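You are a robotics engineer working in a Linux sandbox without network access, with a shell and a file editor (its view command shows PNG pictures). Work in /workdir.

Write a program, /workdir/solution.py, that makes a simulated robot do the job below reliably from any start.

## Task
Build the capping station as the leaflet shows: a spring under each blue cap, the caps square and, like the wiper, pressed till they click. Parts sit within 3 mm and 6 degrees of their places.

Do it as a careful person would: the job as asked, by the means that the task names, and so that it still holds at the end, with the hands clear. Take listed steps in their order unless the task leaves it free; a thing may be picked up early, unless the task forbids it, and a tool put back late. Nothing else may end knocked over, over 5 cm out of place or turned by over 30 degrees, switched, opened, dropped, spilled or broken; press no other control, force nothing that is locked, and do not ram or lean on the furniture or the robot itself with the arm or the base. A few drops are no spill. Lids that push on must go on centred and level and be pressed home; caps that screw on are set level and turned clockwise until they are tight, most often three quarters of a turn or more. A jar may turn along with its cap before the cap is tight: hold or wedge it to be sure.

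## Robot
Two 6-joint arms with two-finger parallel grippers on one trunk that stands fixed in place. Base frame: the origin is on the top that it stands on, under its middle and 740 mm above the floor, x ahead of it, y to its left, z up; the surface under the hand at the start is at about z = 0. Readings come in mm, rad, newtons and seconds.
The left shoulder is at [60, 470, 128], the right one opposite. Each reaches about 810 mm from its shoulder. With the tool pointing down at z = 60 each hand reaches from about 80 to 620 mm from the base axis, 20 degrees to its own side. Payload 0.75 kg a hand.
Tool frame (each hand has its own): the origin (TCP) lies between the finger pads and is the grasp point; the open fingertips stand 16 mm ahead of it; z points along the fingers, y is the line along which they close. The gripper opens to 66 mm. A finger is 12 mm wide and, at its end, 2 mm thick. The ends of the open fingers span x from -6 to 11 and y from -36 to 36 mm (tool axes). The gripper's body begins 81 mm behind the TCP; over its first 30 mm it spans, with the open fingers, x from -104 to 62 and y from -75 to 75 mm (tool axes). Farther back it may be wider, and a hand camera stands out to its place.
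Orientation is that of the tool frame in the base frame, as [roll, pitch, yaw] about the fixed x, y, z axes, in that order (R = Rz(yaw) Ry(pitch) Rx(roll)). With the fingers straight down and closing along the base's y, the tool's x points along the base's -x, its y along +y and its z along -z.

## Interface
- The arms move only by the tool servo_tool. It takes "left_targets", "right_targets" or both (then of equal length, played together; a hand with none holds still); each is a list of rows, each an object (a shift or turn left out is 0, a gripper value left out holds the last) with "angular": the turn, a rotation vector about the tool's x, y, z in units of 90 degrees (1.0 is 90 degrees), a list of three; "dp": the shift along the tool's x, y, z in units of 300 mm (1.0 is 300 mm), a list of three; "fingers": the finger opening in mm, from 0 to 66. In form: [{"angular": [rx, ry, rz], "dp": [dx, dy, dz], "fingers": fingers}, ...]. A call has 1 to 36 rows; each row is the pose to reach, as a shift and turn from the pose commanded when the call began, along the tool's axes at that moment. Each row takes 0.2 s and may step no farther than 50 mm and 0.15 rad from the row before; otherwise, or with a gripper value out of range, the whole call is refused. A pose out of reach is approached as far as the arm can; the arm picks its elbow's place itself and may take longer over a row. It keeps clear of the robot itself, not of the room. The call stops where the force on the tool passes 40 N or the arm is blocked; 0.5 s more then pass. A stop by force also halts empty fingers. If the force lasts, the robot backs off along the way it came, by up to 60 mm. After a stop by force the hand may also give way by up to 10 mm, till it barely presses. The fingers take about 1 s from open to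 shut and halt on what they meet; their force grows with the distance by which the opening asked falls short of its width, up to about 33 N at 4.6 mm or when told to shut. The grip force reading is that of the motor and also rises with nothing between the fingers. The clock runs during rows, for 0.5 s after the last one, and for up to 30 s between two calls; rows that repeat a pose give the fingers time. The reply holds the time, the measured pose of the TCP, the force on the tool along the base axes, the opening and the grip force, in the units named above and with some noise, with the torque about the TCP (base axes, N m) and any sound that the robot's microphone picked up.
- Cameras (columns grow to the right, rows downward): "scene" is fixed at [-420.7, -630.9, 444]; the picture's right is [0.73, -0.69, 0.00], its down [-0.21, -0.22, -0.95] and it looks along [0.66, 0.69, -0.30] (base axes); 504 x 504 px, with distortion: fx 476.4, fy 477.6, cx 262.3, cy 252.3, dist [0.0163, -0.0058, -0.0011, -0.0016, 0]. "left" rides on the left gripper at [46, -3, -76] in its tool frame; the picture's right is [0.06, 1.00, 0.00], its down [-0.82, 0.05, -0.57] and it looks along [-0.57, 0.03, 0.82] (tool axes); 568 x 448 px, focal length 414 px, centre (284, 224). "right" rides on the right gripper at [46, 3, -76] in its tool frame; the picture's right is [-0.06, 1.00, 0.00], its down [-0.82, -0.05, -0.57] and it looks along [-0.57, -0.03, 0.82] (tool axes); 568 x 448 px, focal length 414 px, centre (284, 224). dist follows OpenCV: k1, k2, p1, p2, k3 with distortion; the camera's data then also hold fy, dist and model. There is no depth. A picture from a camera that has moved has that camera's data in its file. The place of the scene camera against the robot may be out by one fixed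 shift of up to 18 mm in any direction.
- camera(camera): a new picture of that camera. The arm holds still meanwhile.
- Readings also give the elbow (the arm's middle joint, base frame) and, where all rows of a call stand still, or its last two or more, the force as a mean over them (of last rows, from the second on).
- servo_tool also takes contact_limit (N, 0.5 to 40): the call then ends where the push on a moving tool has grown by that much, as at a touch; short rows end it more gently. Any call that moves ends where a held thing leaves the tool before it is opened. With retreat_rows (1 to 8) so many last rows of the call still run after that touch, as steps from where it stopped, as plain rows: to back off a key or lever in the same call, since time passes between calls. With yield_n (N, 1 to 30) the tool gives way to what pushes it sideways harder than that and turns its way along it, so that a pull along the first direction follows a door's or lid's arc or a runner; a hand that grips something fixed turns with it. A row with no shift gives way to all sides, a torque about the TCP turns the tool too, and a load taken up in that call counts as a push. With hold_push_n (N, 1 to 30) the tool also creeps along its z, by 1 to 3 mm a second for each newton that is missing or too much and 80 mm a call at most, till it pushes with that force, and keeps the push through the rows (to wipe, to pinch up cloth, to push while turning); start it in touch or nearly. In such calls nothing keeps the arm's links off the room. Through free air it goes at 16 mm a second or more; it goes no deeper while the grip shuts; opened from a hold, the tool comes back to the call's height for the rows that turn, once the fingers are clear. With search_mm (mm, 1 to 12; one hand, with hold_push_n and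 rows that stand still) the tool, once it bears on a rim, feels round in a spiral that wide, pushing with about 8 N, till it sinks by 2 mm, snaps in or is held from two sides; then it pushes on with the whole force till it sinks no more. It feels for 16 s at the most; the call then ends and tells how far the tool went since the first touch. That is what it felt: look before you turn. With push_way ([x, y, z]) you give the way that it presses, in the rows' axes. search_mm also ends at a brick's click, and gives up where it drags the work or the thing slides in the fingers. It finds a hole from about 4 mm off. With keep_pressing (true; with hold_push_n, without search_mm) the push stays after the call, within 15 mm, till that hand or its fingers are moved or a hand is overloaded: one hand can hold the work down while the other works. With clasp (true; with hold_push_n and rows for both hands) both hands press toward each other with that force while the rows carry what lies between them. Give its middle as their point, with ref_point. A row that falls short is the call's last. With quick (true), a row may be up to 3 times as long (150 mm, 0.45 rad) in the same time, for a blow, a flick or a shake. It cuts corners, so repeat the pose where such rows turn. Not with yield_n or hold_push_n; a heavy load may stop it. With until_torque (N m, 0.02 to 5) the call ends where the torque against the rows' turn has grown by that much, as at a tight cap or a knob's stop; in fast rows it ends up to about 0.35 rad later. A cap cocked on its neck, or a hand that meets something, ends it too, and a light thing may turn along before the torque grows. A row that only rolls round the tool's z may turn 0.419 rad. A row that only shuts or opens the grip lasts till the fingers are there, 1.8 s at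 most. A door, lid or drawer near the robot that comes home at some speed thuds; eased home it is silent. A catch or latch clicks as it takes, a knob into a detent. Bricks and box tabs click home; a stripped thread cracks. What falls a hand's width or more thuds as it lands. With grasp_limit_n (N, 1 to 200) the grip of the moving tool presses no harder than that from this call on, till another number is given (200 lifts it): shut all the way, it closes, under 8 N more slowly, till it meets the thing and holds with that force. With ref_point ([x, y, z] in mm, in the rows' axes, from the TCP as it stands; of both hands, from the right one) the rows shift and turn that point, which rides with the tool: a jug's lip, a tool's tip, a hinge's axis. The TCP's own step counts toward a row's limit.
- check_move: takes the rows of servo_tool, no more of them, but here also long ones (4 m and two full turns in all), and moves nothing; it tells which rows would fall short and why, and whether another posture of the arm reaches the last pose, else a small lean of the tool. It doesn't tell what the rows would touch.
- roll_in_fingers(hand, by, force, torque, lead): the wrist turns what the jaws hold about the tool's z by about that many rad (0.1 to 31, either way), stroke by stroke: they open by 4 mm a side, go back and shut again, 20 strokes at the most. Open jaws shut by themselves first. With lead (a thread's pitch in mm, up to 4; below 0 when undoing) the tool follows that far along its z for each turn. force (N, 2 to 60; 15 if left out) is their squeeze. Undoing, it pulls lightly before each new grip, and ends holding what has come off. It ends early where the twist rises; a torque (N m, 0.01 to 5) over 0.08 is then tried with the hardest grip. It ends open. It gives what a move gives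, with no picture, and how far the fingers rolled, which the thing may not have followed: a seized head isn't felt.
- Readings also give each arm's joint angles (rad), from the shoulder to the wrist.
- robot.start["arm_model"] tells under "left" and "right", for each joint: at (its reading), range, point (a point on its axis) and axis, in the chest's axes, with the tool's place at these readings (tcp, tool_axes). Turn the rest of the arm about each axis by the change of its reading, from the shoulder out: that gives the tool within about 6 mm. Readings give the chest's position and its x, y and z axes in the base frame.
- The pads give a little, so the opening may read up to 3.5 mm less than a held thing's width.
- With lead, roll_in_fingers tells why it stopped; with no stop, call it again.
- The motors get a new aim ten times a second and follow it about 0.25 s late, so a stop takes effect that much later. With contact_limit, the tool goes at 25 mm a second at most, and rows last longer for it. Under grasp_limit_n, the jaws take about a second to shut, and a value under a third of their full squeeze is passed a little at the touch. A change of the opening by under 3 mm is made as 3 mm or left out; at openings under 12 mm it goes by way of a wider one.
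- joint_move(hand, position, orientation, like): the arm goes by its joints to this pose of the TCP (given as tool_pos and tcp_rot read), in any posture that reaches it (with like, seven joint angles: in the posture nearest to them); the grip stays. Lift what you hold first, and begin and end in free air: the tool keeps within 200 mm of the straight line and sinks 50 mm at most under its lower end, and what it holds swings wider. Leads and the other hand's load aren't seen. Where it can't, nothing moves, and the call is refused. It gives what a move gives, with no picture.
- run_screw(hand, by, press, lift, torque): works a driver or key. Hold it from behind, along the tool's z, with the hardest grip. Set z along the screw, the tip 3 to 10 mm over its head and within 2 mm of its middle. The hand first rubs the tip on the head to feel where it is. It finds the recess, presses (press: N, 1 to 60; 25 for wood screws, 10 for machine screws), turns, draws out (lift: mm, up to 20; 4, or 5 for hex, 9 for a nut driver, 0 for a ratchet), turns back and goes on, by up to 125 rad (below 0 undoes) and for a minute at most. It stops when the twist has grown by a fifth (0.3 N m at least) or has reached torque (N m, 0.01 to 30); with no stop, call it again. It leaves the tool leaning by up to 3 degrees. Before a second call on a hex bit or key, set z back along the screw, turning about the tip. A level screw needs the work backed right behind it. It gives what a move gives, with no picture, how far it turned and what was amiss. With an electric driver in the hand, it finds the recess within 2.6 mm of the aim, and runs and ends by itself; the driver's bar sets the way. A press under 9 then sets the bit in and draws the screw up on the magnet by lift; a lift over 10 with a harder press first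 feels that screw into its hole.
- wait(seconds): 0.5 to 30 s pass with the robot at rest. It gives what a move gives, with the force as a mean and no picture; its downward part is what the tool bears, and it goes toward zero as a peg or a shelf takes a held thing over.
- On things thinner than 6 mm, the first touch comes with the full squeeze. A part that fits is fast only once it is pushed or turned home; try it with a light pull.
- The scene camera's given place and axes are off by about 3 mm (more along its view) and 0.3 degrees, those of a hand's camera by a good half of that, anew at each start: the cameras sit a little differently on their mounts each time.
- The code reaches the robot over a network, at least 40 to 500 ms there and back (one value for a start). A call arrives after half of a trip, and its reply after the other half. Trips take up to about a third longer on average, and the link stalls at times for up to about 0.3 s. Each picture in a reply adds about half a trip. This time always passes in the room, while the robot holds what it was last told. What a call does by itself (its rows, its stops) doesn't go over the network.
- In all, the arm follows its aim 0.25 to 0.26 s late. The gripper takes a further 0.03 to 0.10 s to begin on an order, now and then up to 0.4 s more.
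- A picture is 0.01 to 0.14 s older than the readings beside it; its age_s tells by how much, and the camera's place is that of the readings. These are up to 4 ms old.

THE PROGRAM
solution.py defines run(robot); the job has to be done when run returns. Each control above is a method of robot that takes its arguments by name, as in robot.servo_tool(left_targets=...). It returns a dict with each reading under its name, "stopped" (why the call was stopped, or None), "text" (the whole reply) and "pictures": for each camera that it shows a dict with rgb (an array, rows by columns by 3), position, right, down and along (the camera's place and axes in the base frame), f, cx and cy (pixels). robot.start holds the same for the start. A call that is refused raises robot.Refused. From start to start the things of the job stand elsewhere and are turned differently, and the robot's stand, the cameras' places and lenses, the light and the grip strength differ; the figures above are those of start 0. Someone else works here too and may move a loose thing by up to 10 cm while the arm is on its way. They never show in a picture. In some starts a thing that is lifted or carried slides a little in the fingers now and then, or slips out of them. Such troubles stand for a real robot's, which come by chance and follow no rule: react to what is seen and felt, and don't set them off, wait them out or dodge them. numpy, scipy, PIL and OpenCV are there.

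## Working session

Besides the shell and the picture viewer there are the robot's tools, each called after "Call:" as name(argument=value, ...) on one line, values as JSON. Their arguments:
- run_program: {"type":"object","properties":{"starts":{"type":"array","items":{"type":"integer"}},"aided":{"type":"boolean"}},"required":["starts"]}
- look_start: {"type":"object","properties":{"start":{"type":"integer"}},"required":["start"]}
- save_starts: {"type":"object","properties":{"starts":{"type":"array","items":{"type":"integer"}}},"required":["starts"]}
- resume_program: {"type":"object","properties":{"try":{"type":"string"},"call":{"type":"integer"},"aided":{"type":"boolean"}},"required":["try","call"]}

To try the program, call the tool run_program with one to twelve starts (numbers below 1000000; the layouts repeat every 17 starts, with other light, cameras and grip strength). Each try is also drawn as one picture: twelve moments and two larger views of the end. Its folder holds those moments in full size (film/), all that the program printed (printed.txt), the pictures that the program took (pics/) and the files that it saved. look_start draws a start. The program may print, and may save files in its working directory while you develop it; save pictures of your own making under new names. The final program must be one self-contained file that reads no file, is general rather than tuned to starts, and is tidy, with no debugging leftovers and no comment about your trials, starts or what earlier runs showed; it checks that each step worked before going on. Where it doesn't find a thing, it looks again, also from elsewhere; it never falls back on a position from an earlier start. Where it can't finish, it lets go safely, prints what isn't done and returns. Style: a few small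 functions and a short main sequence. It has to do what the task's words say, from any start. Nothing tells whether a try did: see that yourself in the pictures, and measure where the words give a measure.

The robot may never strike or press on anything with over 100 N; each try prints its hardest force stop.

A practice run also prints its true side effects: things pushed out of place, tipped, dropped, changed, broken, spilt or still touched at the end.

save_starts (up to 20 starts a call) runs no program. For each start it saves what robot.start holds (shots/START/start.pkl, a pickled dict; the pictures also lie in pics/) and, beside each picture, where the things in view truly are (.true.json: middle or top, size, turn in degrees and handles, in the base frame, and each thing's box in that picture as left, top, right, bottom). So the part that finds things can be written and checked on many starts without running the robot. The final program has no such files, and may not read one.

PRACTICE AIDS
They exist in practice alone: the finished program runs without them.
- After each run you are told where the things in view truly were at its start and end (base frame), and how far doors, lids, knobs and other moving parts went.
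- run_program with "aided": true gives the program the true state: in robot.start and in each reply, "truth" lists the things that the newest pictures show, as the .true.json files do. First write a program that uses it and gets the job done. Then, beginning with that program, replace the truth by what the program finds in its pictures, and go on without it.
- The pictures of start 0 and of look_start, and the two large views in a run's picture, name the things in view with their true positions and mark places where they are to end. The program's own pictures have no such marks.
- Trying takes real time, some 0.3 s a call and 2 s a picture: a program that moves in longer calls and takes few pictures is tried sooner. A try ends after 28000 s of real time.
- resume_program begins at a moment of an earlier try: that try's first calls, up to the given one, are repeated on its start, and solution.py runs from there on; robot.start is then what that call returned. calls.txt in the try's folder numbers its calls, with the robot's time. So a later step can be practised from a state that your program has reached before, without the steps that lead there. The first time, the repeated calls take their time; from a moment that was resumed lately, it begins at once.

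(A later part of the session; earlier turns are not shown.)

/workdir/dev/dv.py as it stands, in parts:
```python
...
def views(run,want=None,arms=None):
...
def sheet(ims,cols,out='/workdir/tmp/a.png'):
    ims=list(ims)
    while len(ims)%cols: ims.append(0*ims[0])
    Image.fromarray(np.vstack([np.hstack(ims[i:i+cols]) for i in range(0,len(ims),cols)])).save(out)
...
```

```bash
cd /workdir && cat src/a_geom.py src/b_shapes.py src/c_parts.py src/d_vision.py
```

```text
"""Builds the capping station with two arms, guided by their hand cameras. Units: mm, rad, N."""
import functools
import itertools

import cv2
import numpy as np
from scipy.optimize import least_squares
from scipy.spatial.transform import Rotation


class Trouble(Exception):
    """A step did not work out."""


# ---------------------------------------------------------------- poses (4 x 4 matrices)

def pose(shift=(0, 0, 0), turn=(0, 0, 0)):
    """The pose with this origin and this rotation vector."""
    m = np.eye(4)
    m[:3, :3] = cv2.Rodrigues(np.array(turn, float))[0]
    m[:3, 3] = shift
    return m


def shift(x=0.0, y=0.0, z=0.0):
    return pose((x, y, z))


def about_y(angle):
    return pose(turn=(0, angle, 0))


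def about_z(angle):
    return pose(turn=(0, 0, angle))


def inv(m):
    out = np.eye(4)
    out[:3, :3] = m[:3, :3].T
    out[:3, 3] = -m[:3, 3] @ m[:3, :3]
    return out


def apply(m, points):
    return np.asarray(points) @ m[:3, :3].T + m[:3, 3]


def twist(m):
    """Shift and rotation vector of a pose, as six numbers."""
    return np.r_[m[:3, 3], Rotation.from_matrix(m[:3, :3]).as_rotvec()]


def untwist(v):
    return pose(v[:3], v[3:])


def yaw_of(m):
    return np.arctan2(m[1, 0], m[0, 0])


norm = np.linalg.norm
deg = np.radians
DOWN = about_y(np.pi)


# ---------------------------------------------------------------- shapes

def prism(outline, low, high, edges="", solid=True, radius=None):
    """An upright prism. Edges that show in pictures: t top, b bottom, s sides."""
    return dict(outline=np.array(outline, float), low=low, high=high, edges=edges, solid=solid, radius=radius)


def box(size, low, high, at=(0, 0), edges="tbs", solid=True):
    return prism(np.array([(1, 1), (-1, 1), (-1, -1), (1, -1)]) * size / 2 + at, low, high, edges, solid)


def rod(radius, low, high, at=(0, 0), edges="tbs", solid=True):
    angles = np.arange(16) * np.pi / 8
    return prism(1.013 * radius * np.c_[np.cos(angles), np.sin(angles)] + at, low, high, edges, solid, radius)


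def teeth(count, root, tip, high):
    angles = (np.arange(count)[:, None] + (-0.36, -0.13, 0.13, 0.36)).ravel() * 2 * np.pi / count
    radii = np.tile((root, tip, tip, root), count)
    return prism(np.c_[radii * np.cos(angles), radii * np.sin(angles)], 0, high, "t", False)


def frame(size, wall, low, high, at=(0, 0), outer="tbs", inner="tb"):
    """Four walls round an opening."""
    (sx, sy), (x, y) = size, at
    prisms = [box(size, low, high, at, outer, False),
              box((sx - 2 * wall, sy - 2 * wall), low, high, at, inner, False)]
    for side in (1, -1):
        prisms.append(box((wall, sy), low, high, (x + side * (sx - wall) / 2, y), ""))
        prisms.append(box((sx, wall), low, high, (x, y + side * (sy - wall) / 2), ""))
    return prisms


def along(a, b, step):
    count = max(1, int(norm(np.subtract(b, a)) / step + 0.4))
    return a + np.outer((np.arange(count) + 0.5) / count, np.subtract(b, a))


class Shape:
    """A thing made of upright prisms: edges to find in pictures, and solids that hide and obstruct."""

    def __init__(self, prisms, step=2.0):
        self.prisms, self.step = prisms, step
        self.lines, self.solids, corners = [], [], []
        for p in prisms:
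            bottom, top = (np.c_[p["outline"], np.full(len(p["outline"]), p[k])] for k in ("low", "high"))
            corners += [bottom, top]
            for key, ring in (("b", bottom), ("t", top)):
                if key in p["edges"]:
                    self.lines += zip(ring, np.roll(ring, -1, 0))
            if "s" in p["edges"] and not p["radius"]:
                self.lines += zip(bottom, top)
            if p["solid"]:
                out = np.cross(np.roll(top, -1, 0) - top, (0, 0, 1))
                out /= norm(out, axis=1, keepdims=True)
                self.solids.append(np.vstack([np.c_[out, -(out * top).sum(1)],
                                              (0, 0, 1, -p["high"]), (0, 0, -1, p["low"])]))
        self.corners = np.vstack(corners)
        self.points, self.ways = self.sample(self.lines)

    def sample(self, lines):
        rows = [np.r_[p, (b - a) / norm(b - a)] for a, b in lines for p in along(a, b, self.step)]
        return np.hsplit(np.reshape(rows, (-1, 6)), 2)

    def edges(self, eye):
        """Points on the edges, and on the outlines of round prisms as seen from the eye."""
        lines = []
        for p in self.prisms:
            middle = p["outline"].mean(0)
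            dx, dy = eye[:2] - middle
            if p["radius"] and "s" in p["edges"] and np.hypot(dx, dy) > 1.5 * p["radius"]:
                for side in (1, -1):
                    angle = np.arctan2(dy, dx) + side * np.arccos(p["radius"] / np.hypot(dx, dy))
                    foot = middle + p["radius"] * np.array([np.cos(angle), np.sin(angle)])
                    lines.append((np.r_[foot, p["low"]], np.r_[foot, p["high"]]))
        points, ways = self.sample(lines)
        return np.vstack([self.points, points]), np.vstack([self.ways, ways])

    def hides(self, points, eye, margin):
        """Whether the solids, grown by the margin, stand between each point and the eye."""
        hidden = np.zeros(len(points), bool)
        for planes in self.solids:
            rate = (eye - points) @ planes[:, :3].T
            cross = (margin - points @ planes[:, :3].T - planes[:, 3]) / np.where(abs(rate) < 1e-9, 1e-9, rate)
            hidden |= np.where(rate < 0, cross, 0).max(1, initial=0) < np.where(rate > -1e-9, cross, 1).min(1, initial=1)
        return hidden

    def distance(self, points):
        return np.min([(points @ s[:, :3].T + s[:, 3]).max(1) for s in self.solids], axis=0)


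class Thing:
    """A shape at a place in the room."""

    def __init__(self, shape, place):
        self.shape, self.pose = shape, place

    def distance(self, points):
        """How far the points are from it; a lower bound for those that are far away."""
        local = apply(inv(self.pose), points)
        gaps = np.maximum(self.shape.corners.min(0) - local, local - self.shape.corners.max(0)).max(1)
        near = gaps < 40
        if near.any():
            gaps[near] = self.shape.distance(local[near])
        return gaps


# ---------------------------------------------------------------- the station and its parts
# The plate's frame: x away from the label, y toward the tray, z up from the table.

PLATE = Shape([
    box((127.5, 255.4), 0, 5.3, edges="t"), box((98.5, 223.4), 5.3, 10),
    box((10.2, 80.3), 5.3, 5.6, (-56.8, 55), "t", False),                                   # label
    *frame((63, 47), 3.1, 10, 28.5, (8, 82)), *frame((47, 19), 3.2, 10, 18.8, (8, 38)),    # tray, slot
    *[rod(7, 10, 18.3, (12, y)) for y in (9, -97)], *[rod(3, 18.3, 36.2, (12, y)) for y in (9, -97)],
    rod(3, 10, 28.1, (-28, -44)), rod(11, 10, 16, (-30, -74.5), ""),                        # gear pin, idler
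    rod(12.3, 17.6, 33.4, (-35, -90.6)), box((7.2, 7.2), 10, 32, (-35, -106.8), "s"),       # motor
    *[rod(3.4, 5.3, 7.4, (x, y), "t") for x in (55.2, -55.2) for y in (120, -120)],         # screws
    *[box((7.5, 1.5), 10, 13.1, (45.8, y), "t") for y in range(-92, 49, 20)]], 3.0)        # ribs


# ---------------------------------------------------------------- fitting shapes to pictures

FOCUS, CENTRE, PICTURE = 414.1, np.array([283.5, 223.5]), np.array([568, 448])
BORDER = 60
TABLE_COLOUR = np.array([0.175, -0.25])  # log(red / green) and log(blue / green) under white light
# A finger's outline in the tool frame, less half the opening: outer edge, tip, inner edge.
FINGER = np.array([(23.8, 29.5, -55.5), (8.41, 0.55, 17.28), (-1.67, 0.24, 16.52), (-34.3, 8.5, -82.7)])


def project(points):
    return points[..., :2] / np.maximum(points[..., 2:], 1.0) * FOCUS + CENTRE


def finger_outlines(opening):
    return [(FINGER + (0, opening / 2, 0)) * (1, side, 1) for side in (1, -1)]


class View:
    """A picture from a hand's camera, with the joint readings at which it was taken."""

    def __init__(self, arm, rgb):
        self.arm, self.rgb, self.joints, self.opening = arm, rgb, arm.joints, arm.opening
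        self.image = cv2.GaussianBlur(np.sqrt(rgb.astype(np.float32) + 8), (0, 0), 0.7)
        fingers = np.zeros(rgb.shape[:2], np.uint8)
        for outline in finger_outlines(self.opening):
            cv2.fillPoly(fingers, [project(apply(inv(arm.mount), outline)).round().astype(np.int32)], 1)
        self.free = cv2.dilate(fingers, np.ones((9, 9))) == 0
        self.correction = np.eye(4)

    @property
    def tool(self):
        return self.correction @ self.arm.tool(self.joints)

    @property
    def camera(self):
        return self.tool @ self.arm.mount

    def strengths(self):
        """The strength of edges at each pixel, for eight directions of their normal, with a wide border."""
        gx, gy = (cv2.Sobel(self.image, -1, *axis, scale=1 / 8) for axis in ((1, 0), (0, 1)))
        slopes = np.array([norm(gx * np.cos(a) + gy * np.sin(a), axis=2) for a in np.arange(8) * np.pi / 8], np.float32)
        strengths = slopes / (slopes + 0.6) * slopes / (slopes.max(0) + 1e-6)
        maps = [np.where(self.free, cv2.dilate(s, np.ones((2, 2))), 0.25) for s in strengths]
        return np.pad(maps, ((0, 0), (BORDER, BORDER), (BORDER, BORDER)), constant_values=0.25).astype(np.float16)

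    def logs(self):
        return np.log(cv2.GaussianBlur(self.rgb.astype(np.float32), (0, 0), 1.0) + 6).transpose(2, 0, 1)

    def table_tint(self):
        r, g, b = self.logs
        tan = self.free & (r - b > 0.28) & (r - b < 0.8) & (r > g) & (g > 3.5)
        return np.c_[(r - g)[tan], (b - g)[tan]][::50]

    def colours(self):
        """Redness and blueness (0 for grey), lightness (0 for the table's), and where the table shows."""
        r, g, b = self.logs
        red, blue = r - g - self.arm.tint[0], b - g - self.arm.tint[1]
        table = self.free & (np.hypot(red - TABLE_COLOUR[0], blue - TABLE_COLOUR[1]) < 0.13)
        return red, blue, g - (np.percentile(g[table], 70) if table.sum() > 500 else 4.8), table

    def pixels(self, points):
        return project(apply(inv(self.camera), points))

    def shows(self, pixels):
        inside = ((pixels > 4) & (pixels < PICTURE - 5)).all(1)
        column, row = np.where(inside[:, None], pixels, 0).round().astype(int).T
        return inside & self.free[row, column]

    def ground(self, pixels, height=0.0):
        """Where the rays of these pixels meet a level plane."""
        camera, pixels = self.camera, np.reshape(pixels, (-1, 2))
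        rays = np.c_[(pixels - CENTRE) / FOCUS, np.ones(len(pixels))] @ camera[:3, :3].T
        return camera[:3, 3] + rays * (height - camera[2, 3]) / np.minimum(rays[:, 2:], -0.05)


def visible_edges(view, shape, place, others):
    """The shape's edge points that show in the view, their pixels and the edges' normals there."""
    camera = view.camera
    seen = inv(camera) @ place
    eye = inv(seen)[:3, 3]
    points, ways = shape.edges(eye)
    local = apply(seen, points)
    pixels = project(local)
    run = project(apply(seen, points + 0.1 * ways)) - pixels
    length = norm(run, axis=1)
    keep = (local[:, 2] > 20) & view.shows(pixels) & (length * local[:, 2] > 0.025 * FOCUS)
    keep[keep] = ~shape.hides(points[keep], eye, -0.25)
    for other in others:
        into = inv(other.pose)
        keep[keep] = ~other.shape.hides(apply(into @ place, points[keep]), (into @ camera)[:3, 3], 0.7)
    return points[keep], pixels[keep], run[keep, ::-1] * (1, -1) / length[keep, None]


def edge_peaks(image, pixels, normals, reach):
    """Offsets and strengths (0 to 1) of the picture's edges along each normal."""
    offsets = np.arange(-reach - 1, reach + 1.01, 0.5)
    profile = 0
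    for aside in (-1.5, 0, 1.5):
        grid = (pixels + aside * normals[:, ::-1] * (1, -1))[:, None] + offsets[:, None] * normals[:, None]
        profile = profile + cv2.remap(image, grid.astype(np.float32), None, cv2.INTER_LINEAR,
                                      borderMode=cv2.BORDER_REPLICATE).reshape(len(pixels), len(offsets), -1)
    slope = norm(profile[:, 4:] - profile[:, :-4], axis=2) / 6
    before, here, after = slope[:, :-2], slope[:, 1:-1], slope[:, 2:]
    peak = (here >= before) & (here > after) & (here > 0.15)
    finer = 0.25 * (before - after) / np.minimum(before - 2 * here + after, -1e-6)
    return offsets[3:-3] + finer.clip(-0.5, 0.5), np.where(peak, here / (here + 0.6), 0)


def edge_terms(seen, points, pixels, normals, offsets, strengths, blur):
    """For each edge point: its slope against the pose, its miss in pixels, and its weight."""
    local = apply(seen, points)
    misses = offsets - ((project(local) - pixels) * normals).sum(1, keepdims=True)
    weights = strengths * np.exp(-0.5 * (misses / blur) ** 2)
    best = np.arange(len(points)), weights.argmax(1)
    pull = np.c_[normals, -(normals * local[:, :2]).sum(1) / local[:, 2]] * FOCUS / local[:, 2:] @ seen[:3, :3]
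    return np.c_[pull, np.cross(points, pull)], misses[best], weights[best]


def fit(shape, guess, views, spread, reaches=(12, 6, 3), others=()):
    """Moves a shape onto its edges in the views. Gives its pose and the share of edges that match.

    The spread tells how far the guess may be off: six numbers, as a twist in the shape's frame.
    """
    place, prior = guess, np.diag(1 / np.square(spread))
    for reach in reaches:
        found = []
        for view in views:
            points, pixels, normals = visible_edges(view, shape, place, others)
            if len(points) >= 8:
                found.append((inv(view.camera), points, pixels, normals,
                              *edge_peaks(view.image, pixels, normals, reach)))
        if not found:
            return place, 0.0
        for blur in np.geomspace(reach / 2, max(reach / 6, 0.7), 5):
            terms = [edge_terms(into @ place, *rest, blur) for into, *rest in found]
            slopes, misses, weights = (np.concatenate(t) for t in zip(*terms))
            weighted = slopes.T * weights / (1 + blur ** 2)
            step = np.linalg.solve(weighted @ slopes + prior, weighted @ misses - prior @ twist(inv(guess) @ place))
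            place = place @ untwist(step)
    return place, np.mean((abs(misses) < 1) & (weights > 0))


def search(shape, guesses, view, reach, others=(), count=3):
    """Slides each guess over the table by up to so many pixels. Gives those that meet the most edges."""
    results = []
    for guess in guesses:
        points, pixels, normals = visible_edges(view, shape, guess, others)
        if len(points) < 15:
            continue
        total = np.zeros((2 * reach + 1, 2 * reach + 1), np.float32)
        bins = np.round(np.arctan2(normals[:, 1], normals[:, 0]) * 8 / np.pi).astype(int) % 8
        for k, (column, row) in zip(bins, np.ceil(pixels).astype(int) + BORDER - reach):
            total += view.strengths[k, row:row + len(total), column:column + len(total)]
        row, column = np.unravel_index(total.argmax(), total.shape)
        middle = apply(guess, points.mean(0))
        moved = view.ground(view.pixels(middle) + (column - reach, row - reach), middle[2])[0]
        results.append(((total.max() - 0.25 * len(points)) / len(points) ** 0.75, pose(moved - middle) @ guess))
    return [place for _, place in sorted(results, key=lambda r: -r[0])[:count]]


def locate(shape, guesses, views, reach, spread, others=()):
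    """The best fit that a search in the last view leads to, and its share of matching edges."""
    fits = [fit(shape, guess, views, spread, (5, 3), others) for guess in search(shape, guesses, views[-1], reach, others)]
    return max(fits, key=lambda f: f[1], default=(guesses[0], 0.0))


def blobs(mask, smallest, joined=5):
    """The outlines of the mask's patches, largest first."""
    mask = cv2.morphologyEx(mask.astype(np.uint8), cv2.MORPH_OPEN, np.ones((2, 2)))
    mask = cv2.morphologyEx(mask, cv2.MORPH_CLOSE, cv2.getStructuringElement(cv2.MORPH_ELLIPSE, (joined, joined)))
    outlines = cv2.findContours(mask, cv2.RETR_EXTERNAL, cv2.CHAIN_APPROX_NONE)[0]
    return [o[:, 0] for o in sorted(outlines, key=cv2.contourArea, reverse=True) if cv2.contourArea(o) >= smallest]


def footprint(points):
    """Pose (x along the short side), width and length of the least rectangle round the points."""
    middle, (a, b), angle = cv2.minAreaRect(points[:, :2].astype(np.float32))
    return pose((*middle, 0), (0, 0, deg(angle + 90 * (a > b)))), min(a, b), max(a, b)
```

```bash
cd /workdir && cat src/e_arm0.py src/e_arm1.py src/f_calib.py src/g_room.py src/i_station0.py
```

```text
# ---------------------------------------------------------------- the arms

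UPPER_ARM, ELBOW_SET, FOREARM, HAND = 300.0, 59.5, 300.0, 199.8
JOINT_LOW = np.array([-3.0, -1.7, 0.42, -2.0, 0.2, -2.97])
JOINT_HIGH = np.array([3.0, 1.15, 3.0, 2.0, 2.14, 2.97])


def reading(reply, hand):
    return pose(reply[hand + "_tool_pos"], Rotation.from_euler("xyz", reply[hand + "_tcp_rot"]).as_rotvec())


class Kinematics:
    """An arm's geometry. Its joints truly stand at their readings plus the offsets."""

    def __init__(self, start, hand):
        self.hand, self.side = hand, 1 if hand == "left" else -1
        self.shoulder = np.array([60.0, 470.0 * self.side, 128.0])
        self.offsets = np.zeros(6)
        camera = start["pictures"][hand]
        axes = Rotation.from_matrix(np.transpose([camera[k] for k in ("right", "down", "along")]))
        self.given_mount = self.mount = inv(reading(start, hand)) @ pose(camera["position"], axes.as_rotvec())

    def elbow(self, q):
        return pose(self.shoulder, (0, 0, q[0])) @ about_y(q[1]) @ pose((ELBOW_SET, 0, UPPER_ARM), (0, q[2], 0))

    def forward(self, q):
        return self.elbow(q) @ pose((0, 0, FOREARM), (0, 0, q[3])) @ about_y(q[4]) @ pose((0, 0, HAND), (0, 0, q[5]))

    def backward(self, tool):
        wrist = tool[:3, 3] - HAND * tool[:3, 2] - self.shoulder
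        swing, out, far = np.arctan2(wrist[1], wrist[0]), np.hypot(*wrist[:2]), norm(wrist)
        link = np.hypot(UPPER_ARM, ELBOW_SET)
        upper = np.arctan2(out, wrist[2]) - np.arccos(min(1, (link ** 2 + far ** 2 - FOREARM ** 2) / (2 * link * far)))
        fore = np.arctan2(out - link * np.sin(upper), wrist[2] - link * np.cos(upper))
        lift = upper - np.arctan2(ELBOW_SET, UPPER_ARM)
        r = about_y(-fore) @ about_z(-swing) @ tool
        return np.array([swing, lift, fore - lift, np.arctan2(r[1, 2], r[0, 2]),
                         np.arccos(r[2, 2].clip(-1, 1)), np.arctan2(r[2, 1], -r[2, 0])])

    def tool(self, joints):
        return self.forward(joints + self.offsets)

    def solve(self, tool):
        return self.backward(tool) - self.offsets


SLACK = np.array([3.5, 11, 8, 3, 3, 3]) / 1000  # how far each joint trails its command


class Arm(Kinematics):
    def __init__(self, robot, hand):
        super().__init__(robot.start, hand)
        self.robot, self.held, self.tint = robot, None, np.zeros(2)
        self.read(robot.start)
        self.aim = self.joints

    def read(self, reply):
        self.joints = self.backward(reading(reply, self.hand))
        self.opening = reply[self.hand + "_opening"]
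        self.force = np.array(reply[self.hand + "_wrist_force"])
        self.text = reply["text"]

    @property
    def now(self):
        return self.tool(self.joints)

    def look(self):
        return View(self, self.robot.camera(camera=self.hand)["pictures"][self.hand]["rgb"])

    def send(self, aims, fingers=None, **options):
        """Commands these joint positions, one a row. Gives the reason if the arm was stopped."""
        for first in range(0, len(aims), 36):
            part, base = aims[first:first + 36], inv(self.forward(self.aim))
            steps = [twist(base @ self.forward(aim)) for aim in part]
            rows = [dict(dp=list(s[:3] / 300), angular=list(s[3:] / (np.pi / 2))) for s in steps]
            if fingers is not None:
                rows[0]["fingers"] = float(fingers)
            reply = self.robot.servo_tool(**{self.hand + "_targets": rows}, **options)
            self.read(reply)
            self.aim = self.joints if reply["stopped"] else part[-1]
            if reply["stopped"]:
                return reply["stopped"]
        return None

    def rows(self, start, end, pace):
        """Joint positions from start to end, at most about pace mm apart and gentle at both ends."""
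        a, b = self.forward(start), self.forward(end)
        turn = abs(end - start)[[0, 3, 5]].sum() + abs((end - start)[[1, 2, 4]].sum())
        count = int(1.6 * max(norm(a[:3, 3] - b[:3, 3]) * (1 + 0.1 * abs(end[0] - start[0])) / pace, turn / 0.13)) + 2
        return [start + (end - start) * (1 - np.cos(np.pi * i / count)) / 2 for i in range(1, count + 1)]

    def follow(self, path, fingers=None, pace=40):
        """Goes through free air along these joint positions."""
        last = path[-1] - ([self.joints] + path)[-2]
        stops = [self.aim] + path[:-1] + [path[-1] + SLACK * np.clip(last / (4 * SLACK), -1, 1)]
        stopped = self.send([row for a, b in zip(stops, stops[1:]) for row in self.rows(a, b, pace)], fingers)
        self.aim = self.aim.clip(self.joints - 1.5 * SLACK, self.joints + 1.5 * SLACK)
        if stopped:
            raise Trouble(f"the {self.hand} arm was stopped: {stopped}")


# ---------------------------------------------------------------- calibration on the plate

def fit_mount(arm, views):
    """Finds how the camera sits on its mount from where the fingers appear."""
    fingers = Shape([box((1, 1), 0, 1, edges="", solid=False)])
    fingers.points, fingers.ways = fingers.sample(
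        [line for f in finger_outlines(arm.opening)
         for line in ((0.5 * (f[0] + f[1]), f[1]), (f[1], f[2]), (f[2], 0.5 * (f[2] + f[3])))])
    shifts = []
    for view in views:
        free, view.free = view.free, np.ones_like(view.free)
        found, _ = fit(fingers, view.tool, [view], (1.5, 1.2, 1.8, 0.003, 0.003, 0.003), (24, 12, 6, 3))
        shifts.append(twist(inv(found) @ view.tool))
        view.free = free
    arm.given_mount = arm.mount = untwist(np.median(shifts, axis=0)) @ arm.mount


def find_plate(view):
    """The plate's pose and the share of its edges that match, from a view that may be degrees off."""
    red, blue, light, _ = view.colours
    best = None, 0.0
    for outline in blobs(view.free & (blue - red > -0.12) & (light > -1.7) & (light < 0.5), 9000)[:2]:
        place, width, length = footprint(view.ground(outline, 5))
        if not (100 < width < 190 and 170 < length < 340):
            continue
        for turn, dx, dy in itertools.product((0, np.pi), (-7, 7), {-9, 9, (length - 255) / 2, (255 - length) / 2}):
            found = fit(PLATE, place @ pose((dx, dy, 0), (0, 0, turn)), [view], (12, 12, 15, 0.07, 0.07, 0.07), (24, 12, 6, 3))
            best = max(best, found, key=lambda f: f[1])
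            if best[1] > 0.72:
                return best
    return best


class Calibration:
    """Finds the plate's pose and the arms' joint offsets that explain all sightings of the plate."""

    SPREAD = np.array([0.04, 0.04, 0.04, 0.08, 0.05, 0.05, 0.7, 0.7, 0.7, 0.003, 0.003, 0.003])
    NOISE = np.array([0.4, 0.4, 0.4, 0.003, 0.003, 0.003])

    def __init__(self, arms):
        self.arms, self.sightings, self.values, self.plate = arms, [], None, None

    def add(self, view, plate):
        if self.values is None:
            self.values = np.r_[plate[0, 3], plate[1, 3], 100 * yaw_of(plate), np.zeros(24)]
        self.sightings.append((view.arm, view.joints, inv(plate) @ view.camera))

    def misses(self, values):
        self.plate = pose((values[0], values[1], 0), (0, 0, values[2] / 100))
        for arm, errors in zip(self.arms, values[3:].reshape(2, 12) * self.SPREAD):
            arm.offsets, arm.mount = errors[:6], arm.given_mount @ untwist(errors[6:])
        return np.concatenate([values[3:]] + [twist(camera @ inv(arm.tool(joints) @ arm.mount) @ self.plate) / self.NOISE
                                              for arm, joints, camera in self.sightings])

    def solve(self):
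        self.values = least_squares(self.misses, self.values, loss="soft_l1", f_scale=2, max_nfev=25, ftol=1e-4).x
        self.misses(self.values)


# ---------------------------------------------------------------- keeping clear of things

# Sections of a finger: z, least and greatest x, and inner and outer y beyond half the opening.
FINGER_SECTIONS = [(17.3, -2, 8.5, 0, 1.5), (11, -4, 10, 0.3, 3.5), (5, -6, 11, 0.5, 5.5), (-2, -8, 13, 1, 8),
                   (-10, -11, 15, 2, 12), (-20, -17, 17.5, 3, 17), (-35, -27, 27, 3, 26), (-53, -22, 22, 3, 28)]
# Rail, camera, bracket and wrist, as boxes in the tool frame.
HAND_BOXES = [((-36, 26), (-76, 76), (-104, -71)), ((40, 63), (-12, 12), (-94, -70)),
              ((-117, -40), (-24, 24), (-136, -94)), ((-40, 30), (-35, 35), (-225, -104))]
READY = np.array([0, -0.17, 1.67, 0, 1.64, 0])  # a raised posture, good for swinging round


@functools.cache
def hand_points(opening):
    """Points on the hand in the tool frame; the fourth column is the distance that each has to keep."""
    points = [(x, side * (y + opening / 2), z, 0.07 * (17.3 - z))
              for z, x0, x1, *ys in FINGER_SECTIONS for x in np.linspace(x0, x1, 3) for y in ys for side in (1, -1)]
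    for spans in HAND_BOXES:
        points += itertools.product(*[np.linspace(a, b, 2 + (b - a) // 40) for a, b in spans], [8])
    return np.array(points)


class Room:
    """What is known of the table and of the things on it."""

    def __init__(self, arms):
        self.plate, self.parts = None, []
        self.fixtures = [Thing(Shape([rod(50, 0, 50), rod(38, 50, 130)]), np.eye(4)),
                         Thing(Shape([rod(22, 0, 900)]), pose((0, 0, 90), (0, -0.2, 0)))]
        self.fixtures += [Thing(Shape([rod(110, 0, 22), rod(62, 22, 130)]), shift(*arm.shoulder[:2])) for arm in arms]

    def things(self, but=None):
        return [t for t in [self.plate, *self.fixtures, *self.parts] if t and t is not but]

    def clearance(self, arm, joints, opening, load=None, but=None):
        """The least distance of the arm, and of a load given as points in the tool frame, from everything."""
        points = hand_points(round(opening))
        if load is not None:
            points = np.vstack([points, np.c_[load, np.zeros(len(load))]])
        elbow = arm.elbow(joints + arm.offsets)[:3, 3]
        spots, keep = np.vstack([apply(arm.tool(joints), points[:, :3]), elbow]), np.r_[points[:, 3], 50]
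        gaps = np.min([spots[:, 2]] + [thing.distance(spots) for thing in self.things(but)], axis=0)
        return (gaps - keep).min()

    def route(self, arm, goal, opening):
        """A way through free air to the goal, as low as it can be."""
        load = arm.held.outline() if arm.held else None
        measure = functools.partial(self.clearance, arm, opening=max(opening, arm.opening), load=load, but=arm.held)
        need = min(15, measure(arm.joints) - 3, measure(goal) - 3)
        raised = np.array([0, 1, 1, 1, 1, 0])
        for up, down in sorted(itertools.product((0, 0.12, 0.3, 0.6, 1), repeat=2), key=sum):
            path = [q + k * raised * (READY - q) for q, k in ((arm.joints, up), (goal, down)) if k] + [goal]
            legs = list(zip([arm.joints] + path, path))
            if all(measure(q) > need for a, b in legs for q in np.linspace(a, b, 3 + int(20 * abs(a - b).max()))):
                return path
        raise Trouble(f"no free way for the {arm.hand} arm")


def reachable(joints):
    return bool((joints > JOINT_LOW).all() and (joints < JOINT_HIGH).all())


def gaze(point, heading, tilt, distance):
    """The tool pose at which the point shows clear of the fingers, so far from the camera."""
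    return pose(point, (0, 0, heading)) @ about_y(tilt) @ DOWN @ shift(0.33 * distance - 46, 0, 76 - 0.94 * distance)


# ---------------------------------------------------------------- the job

# Survey poses: swing toward the middle (degrees), distance from the shoulder, height, tilt (degrees).
SURVEY = [(0, 250, 265, 27), (15, 330, 225, 5), (30, 250, 265, 27), (45, 420, 225, 5),
          (72, 420, 225, 5), (90, 250, 265, 27), (60, 250, 265, 27)]
# Looks at the plate: spot on it, heading from the arm's own (degrees), tilt (degrees), distance.
PLATE_LOOKS = [((0, 40), 0, 0, 190), ((0, -40), 0, -20, 170), ((0, 0), 80, 0, 170), ((0, 0), 155, 10, 200),
               ((0, 50), 40, 25, 170), ((0, 0), -80, 0, 170), ((0, 0), -155, 10, 200), ((0, -40), -30, -10, 230)]


class Cell:
    """The two arms, and what they know of the room."""

    def __init__(self, robot):
        self.arms = [Arm(robot, "left"), Arm(robot, "right")]
        self.room, self.calibration = Room(self.arms), Calibration(self.arms)

    def move(self, arm, goal, opening=None):
        """Takes the arm to these joint positions, once the other arm is out of the way."""
        for other in self.arms:
            if other is not arm and other.side * other.now[1, 3] < 400:
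                other.follow(self.room.route(other, READY, other.opening))
        arm.follow(self.room.route(arm, goal, arm.opening if opening is None else opening), opening,
                   20 if arm.held else 40)

    def sweep(self, arm, extra_swing=0):
        """Pictures of the arm's half of the table from high above."""
        views = []
        for swing, out, height, tilt in SURVEY:
            tool = (pose(arm.shoulder * (1, 1, 0), (0, 0, -arm.side * deg(swing + extra_swing)))
                    @ pose((out, 0, height), (0, deg(tilt), 0)) @ DOWN)
            self.move(arm, arm.solve(tool), 66)
            views.append(arm.look())
        return views

    def sight_plate(self, views):
        """Adds the views that show enough of the plate to the calibration."""
        for view in views:
            guess, _ = locate(PLATE, [self.calibration.plate], [view], 30, (4, 4, 4, 0.02, 0.02, 0.02))
            found, match = fit(PLATE, guess, [view], (9, 9, 9, 0.05, 0.05, 0.05), (6, 3))
            if match > 0.6 and len(visible_edges(view, PLATE, found, ())[0]) > 250:
                self.calibration.add(view, found)
                self.calibration.solve()
        self.room.plate = Thing(PLATE, self.calibration.plate)

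    def first_look(self, arm):
        """Sweeps the table till the plate is seen, and calibrates the arm roughly on it."""
        for extra_swing in (0, 14, -8):
            views = self.sweep(arm, extra_swing)
            arm.tint = np.median(np.vstack([view.table_tint() for view in views]), axis=0) - TABLE_COLOUR
            fit_mount(arm, views)
            sightings = [(view, *find_plate(view)) for view in views]
            for view, place, match in sightings:
                if match > 0.6:
                    self.calibration.add(view, place)
            if any(match > 0.6 for _, _, match in sightings):
                self.calibration.solve()
                self.sight_plate([view for view, _, match in sightings if match <= 0.6])
                return views
        raise Trouble("the base plate was not found")

    def calibrate(self, arm):
        for (x, y), heading, tilt, distance in PLATE_LOOKS:
            spot = apply(self.room.plate.pose, (x, y * arm.side, 10))
            dx, dy, _ = spot - arm.shoulder
            goal = arm.solve(gaze(spot, np.arctan2(dy, dx) + deg(heading), deg(tilt), distance))
            if reachable(goal) and self.room.clearance(arm, goal, 66) > 20:
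                self.move(arm, goal, 66)
                self.sight_plate([arm.look()])
```

```bash
cd /workdir && cat dev/dv.py dev/rd.py dev/log.py dev/exp6.py dev/ba_part.py dev/mk.sh tmp/mock.py; ls runs/010_start17 runs/010_start17/pics | head -40; ls tmp
```

```text
"""dev helpers: load src as one module, rebuild views from logs, draw."""
import sys,glob,types,numpy as np,cv2,pickle
sys.path.insert(0,'/workdir/dev'); import rd
from PIL import Image
np.set_printoptions(precision=2,suppress=True,linewidth=200)
S=types.ModuleType('S'); sys.modules['S']=S
for f in sorted(glob.glob('/workdir/src/*.py')): exec(compile(open(f).read(),f,'exec'),S.__dict__)
globals().update({k:v for k,v in S.__dict__.items() if not k.startswith('__')})
def views(run,want=None,arms=None):
    L=rd.load(run); st=L[0]['rep']; arms=arms or {h:S.Kinematics(st,h) for h in('left','right')}; out=[]; last=st
    for e in L[1:]:
        if 'clock' in e['rep']: last=e['rep']
        for cam,p in e['rep']['pictures'].items():
            if cam=='scene' or 'file' not in p or (want and not want(e)): continue
            a=arms[cam]; a.joints=a.backward(S.reading(last,cam)); a.opening=last[cam+'_opening']
            v=S.View(a,rd.rgb(p)); v.tag=e['tag']; v.truth=e['rep'].get('truth'); v.file=p['file']; v.n=e['n']; out.append(v)
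    return arms,out
def draw(view,items,s=3,crop=None,others=(),flip=True,gamma=.7,text=None):
    im=cv2.resize((255*(view.rgb/255.)**gamma).astype(np.uint8),None,fx=s,fy=s,interpolation=cv2.INTER_CUBIC); c=None
    for k,(shape,place) in enumerate(items):
        P,uv,nrm=S.visible_edges(view,shape,place,others if k==0 else [])
        if c is None: c=view.pixels(S.apply(place,shape.corners.mean(0))[None])[0]
        for p,n in zip(uv,nrm):
            t=n[::-1]*(1,-1)*.8; a=((p+.5-t)*s-.5)*16; b=((p+.5+t)*s-.5)*16
            cv2.line(im,tuple(a.astype(int)),tuple(b.astype(int)),[(0,255,0),(255,0,255),(0,255,255),(255,255,0)][k%4],1,cv2.LINE_AA,4)
    if crop:
        c=(c*s).astype(int); x0=int(np.clip(c[0]-crop//2,0,im.shape[1]-crop)); y0=int(np.clip(c[1]-crop//2,0,im.shape[0]-crop)); im=im[y0:y0+crop,x0:x0+crop]
    im=np.ascontiguousarray(im[::-1,::-1] if flip else im)
    if text: cv2.putText(im,text,(3,14),0,.45,(255,255,0),1,cv2.LINE_AA)
    return im
def sheet(ims,cols,out='/workdir/tmp/a.png'):
    ims=list(ims)
    while len(ims)%cols: ims.append(0*ims[0])
    Image.fromarray(np.vstack([np.hstack(ims[i:i+cols]) for i in range(0,len(ims),cols)])).save(out)
def true_pose(t): 
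    return S.pose([*t['centre'][:2],t['foot_top_z'][0]],(0,0,np.radians(t.get('yaw',t.get('turn',t.get('yaw_deg',0))))))
import pickle, glob, numpy as np, re
from PIL import Image
def load(run):
    """entries of a run's log; each picture gets 'file'."""
    d=run if '/' in run else glob.glob(f'/workdir/runs/{run}*')[0]
    out=[]
    with open(d+'/log.pkl','rb') as f:
        while True:
            try: out.append(pickle.load(f))
            except Exception: break
    for cam in ('left','right','scene'):
        files=sorted(glob.glob(f'{d}/pics/*_{cam}.png'),key=lambda s:int(s.split('/')[-1].split('_')[0]))
        ps=[e['rep']['pictures'][cam] for e in out if cam in e['rep']['pictures']]
        if len(ps)!=len(files): files=files[len(files)-len(ps):] if len(files)>len(ps) and not CUT else files
        for p,f in zip(ps,files): p['file']=f
    return out
CUT=True
def shots(run):
    """(tag, cam, picture, last readings, truth)"""
    res=[]; last=None
    for e in load(run):
        if 'clock' in e['rep']: last=e['rep']
        for cam,p in e['rep']['pictures'].items():
            if 'file' in p: res.append(dict(tag=e['tag'],cam=cam,pic=p,last=last,truth=e['rep'].get('truth'),n=e['n']))
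    return res
def rgb(p): return np.array(Image.open(p['file']).convert('RGB'))
import pickle, time
class Logged:
    """Development wrapper: records each call and reply."""
    def __init__(s, robot, name='log.pkl'):
        s._r=robot; s.Refused=robot.Refused; s.start=robot.start; s._f=open(name,'wb'); s._n=0; s.tag=None
        s._put('start',{},robot.start)
    def _put(s,name,kw,rep):
        rep=dict(rep); rep['pictures']={c:{k:v for k,v in p.items() if k!='rgb'} for c,p in rep.get('pictures',{}).items()}
        pickle.dump(dict(n=s._n,name=name,kw=kw,rep=rep,tag=s.tag),s._f); s._f.flush(); s._n+=1
    def note(s,**kw):
        pickle.dump(dict(n=s._n,name='note',kw=kw,rep={'pictures':{}},tag=s.tag),s._f); s._f.flush()
    def __getattr__(s,name):
        fn=getattr(s._r,name)
        def call(**kw):
            rep=fn(**kw); s._put(name,kw,rep); return rep
        return call
def run(robot):
    np.set_printoptions(precision=1,suppress=True,linewidth=200)
    robot=Logged(robot); c=Cell(robot); truth={}
    class Spy:
        def __getattr__(s,n): return getattr(robot,n)
        def camera(s,**kw):
            r=robot.camera(**kw)
            for t in r.get('truth',[]): truth[t['name'],tuple(np.round(np.array(t['centre'])/15))]=t
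            return r
    for a in c.arms: a.robot=Spy()
    robot.tag='survey'
    for a in c.arms: c.first_look(a)
    for t in truth.values():
        P=pose([*t['centre'][:2],0],(0,0,deg(t['yaw'])))
        if 'leaf' in t['name']: c.room.fixtures+=[Thing(Shape([prism([(-97,0),(97,0),(44,265)],-210,210)]),P@about_z(np.pi/2)@pose(turn=(np.pi/2,0,0))),Thing(Shape([box((100,2000),0,900)]),shift(t['centre'][0]+150))]
        else: c.room.parts.append(Thing(Shape([box(t['size'][:2],0,t['foot_top_z'][1])]),P))
    c.room.fixtures.append(Thing(Shape([box((3000,100),0,900)]),shift(0,625)))
    robot.tag='plate'
    for a in c.arms: c.calibrate(a)
    K=c.calibration; print(len(K.sightings),K.values[:3],(K.misses(K.values)[24:].reshape(-1,6)*K.NOISE*[1,1,1,57,57,57]).std(0))
    for a in c.arms:
        for t in sorted(truth.values(),key=lambda t:t['centre'][0]):
            if t['name'] in('station leaflet',) or t['centre'][1]*a.side<-20: continue
            robot.tag=(t['name'],t['centre']); p=np.array(t['centre']); dx,dy,_=p-a.shoulder
            for tilts,d,off in(((0,-15,15),160,0),((0,15,-15),135,90)):
                C=[(a.solve(gaze(p,np.arctan2(dy,dx)+deg(h+off),deg(tl),d+(40 if t['size'][0]>100 else 0))),abs(tl)*5+abs(h)*.2) for tl in tilts for h in range(-180,180,30)]
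                C=[x for x in sorted(C,key=lambda x:x[1]) if reachable(x[0]) and c.room.clearance(a,x[0],66)>12]
                if not C: print('no view',t['name'],p); continue
                try: c.move(a,C[0][0],66); a.look()
                except Trouble as e: print(t['name'],e)
    c.move(c.arms[1],READY)
from dv import *
def ba(build,par,fix,V,P,spread=(3,3,3,.01,.01,.1),its=8,others=()):
    """shape parameters from many views; each view has its own pose P[i]"""
    names=[n for n in par if n not in fix]; mk=lambda p:build(type('P',(),p)); P0=list(P)
    for it in range(its):
        sh=mk(par); shs=[mk({**par,n:par[n]+1e-4}) for n in names]; H=np.eye(len(names))*.3; b=np.zeros(len(names)); sc=[]
        for i,v in enumerate(V):
            P[i],score=fit(sh,P[i],[v],spread,(6,3) if it<its//2 else (3,),others); sc.append(score)
            seen=inv(v.camera)@P[i]; eye=inv(seen)[:3,3]; pts,px,nr=visible_edges(v,sh,P[i],others); allp=sh.edges(eye)[0]
            if len(pts)<8: continue
            idx=[int(np.argmin(norm(allp-p,axis=1))) for p in pts]
            J,r,w=edge_terms(seen,pts,px,nr,*edge_peaks(v.image,px,nr,5),2 if it<its//2 else 1); Jp=[]
            for s2 in shs:
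                p2=s2.edges(eye)[0]; Jp.append(((p2-allp)[idx]/1e-4*J[:,:3]).sum(1) if len(p2)==len(allp) else 0*r)
            Jp=np.array(Jp).T; A=np.linalg.inv((J.T*w)@J+np.diag(1/np.square(spread))); B=(Jp.T*w)@J
            H+=(Jp.T*w)@Jp-B@A@B.T; b+=Jp.T@(w*r)-B@A@(J.T@(w*r))
        x=np.linalg.solve(H,b)
        for n,d in zip(names,x): par[n]+=d
    print({k:round(float(v),2) for k,v in par.items()},np.array(sc)); return mk(par)
#!/bin/bash
# mk.sh files... -> solution.py
cd /workdir; cat "$@" > solution.py; python -m py_compile solution.py && wc -l solution.py
import sys,pickle,os; sys.path.insert(0,'/workdir'); os.chdir('/workdir/tmp')
import solution as S, numpy as np
from scipy.spatial.transform import Rotation
class M:
    Refused=Exception
    def __init__(s): s.start=pickle.load(open('/workdir/shots/0/start.pkl','rb')); s.l=dict(s.start,pictures={},stopped=None)
    def camera(s,camera): return {"pictures":{camera:s.start["pictures"][camera]}}
    def servo_tool(s,**kw):
        for h in('left','right'):
            if h+'_targets' in kw:
                rows=kw[h+'_targets']; assert len(rows)<=36; prev=np.eye(4)
                for r in rows:
                    m=S.pose(np.array(r['dp'])*300,np.array(r['angular'])*np.pi/2); t=S.twist(S.inv(prev)@m); prev=m; assert S.norm(t[:3])<50 and S.norm(t[3:])<.15,t
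                P=S.pose(s.l[h+'_tool_pos'],Rotation.from_euler('xyz',s.l[h+'_tcp_rot']).as_rotvec())@m
                s.l[h+'_tool_pos']=list(P[:3,3]); s.l[h+'_tcp_rot']=list(Rotation.from_matrix(P[:3,:3]).as_euler('xyz'))
        return s.l
S.run(M())
runs/010_start17:
calls.txt
film
film.png
log.pkl
pics
printed.txt
solution.py

runs/010_start17/pics:
000_left.json
000_left.png
000_right.json
000_right.png
000_scene.json
000_scene.png
004_left.json
004_left.png
006_left.json
006_left.png
009_left.json
009_left.png
011_left.json
011_left.png
014_left.json
014_left.png
016_left.json
016_left.png
018_left.json
018_left.png
023_right.json
023_right.png
025_right.json
025_right.png
028_right.json
028_right.png
030_right.json
030_right.png
033_right.json
033_right.png
a.png
b.png
cal0.py
crops.py
lefts0.png
lefts1.png
list.py
log.pkl
mock.py
mont.py
plate.pkl
scenes0.png
scenes1.png
scenes2.png
st.py
t1.py
t2.py
t3.py
t4.py
```

View /workdir/start0/pics/000_scene.png

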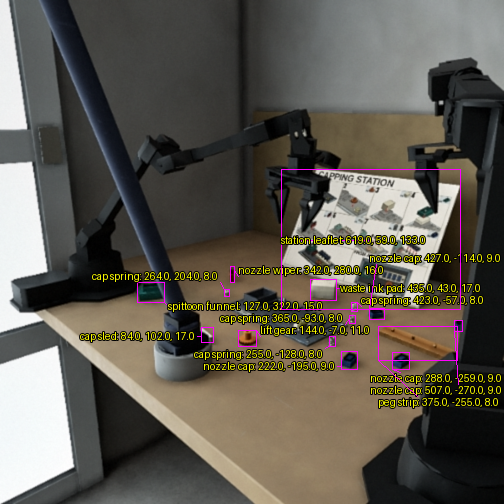

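```bash
cd /workdir && cat runs/010_start17/printed.txt; cat > tmp/t5.py <<'E'
import sys; sys.path.insert(0,'/workdir/dev')
from dv import *
arms,V=views('010')
C=[v for v in V if isinstance(v.tag,tuple)]
print([(i,v.tag[0],v.arm.hand) for i,v in enumerate(C)])
ims=[np.ascontiguousarray(cv2.resize(v.rgb,None,fx=.5,fy=.5,interpolation=cv2.INTER_AREA)[::-1,::-1]) for v in C]
sheet(ims,6)
E
python tmp/t5.py
```

```text
22 [274.9  23.5   0.5] [0.5 0.8 0.9 0.3 0.2 0.1]
[(0, 'cap sled', 'left'), (1, 'cap sled', 'left'), (2, 'spittoon funnel', 'left'), (3, 'spittoon funnel', 'left'), (4, 'lift gear', 'left'), (5, 'lift gear', 'left'), (6, 'cap spring', 'left'), (7, 'cap spring', 'left'), (8, 'nozzle wiper', 'left'), (9, 'nozzle wiper', 'left'), (10, 'waste ink pad', 'left'), (11, 'waste ink pad', 'left'), (12, 'lift gear', 'right'), (13, 'lift gear', 'right'), (14, 'nozzle cap', 'right'), (15, 'nozzle cap', 'right'), (16, 'cap spring', 'right'), (17, 'cap spring', 'right'), (18, 'nozzle cap', 'right'), (19, 'nozzle cap', 'right'), (20, 'cap spring', 'right'), (21, 'cap spring', 'right'), (22, 'peg strip', 'right'), (23, 'peg strip', 'right'), (24, 'cap spring', 'right'), (25, 'cap spring', 'right'), (26, 'nozzle cap', 'right'), (27, 'nozzle cap', 'right'), (28, 'nozzle cap', 'right'), (29, 'nozzle cap', 'right')]
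```

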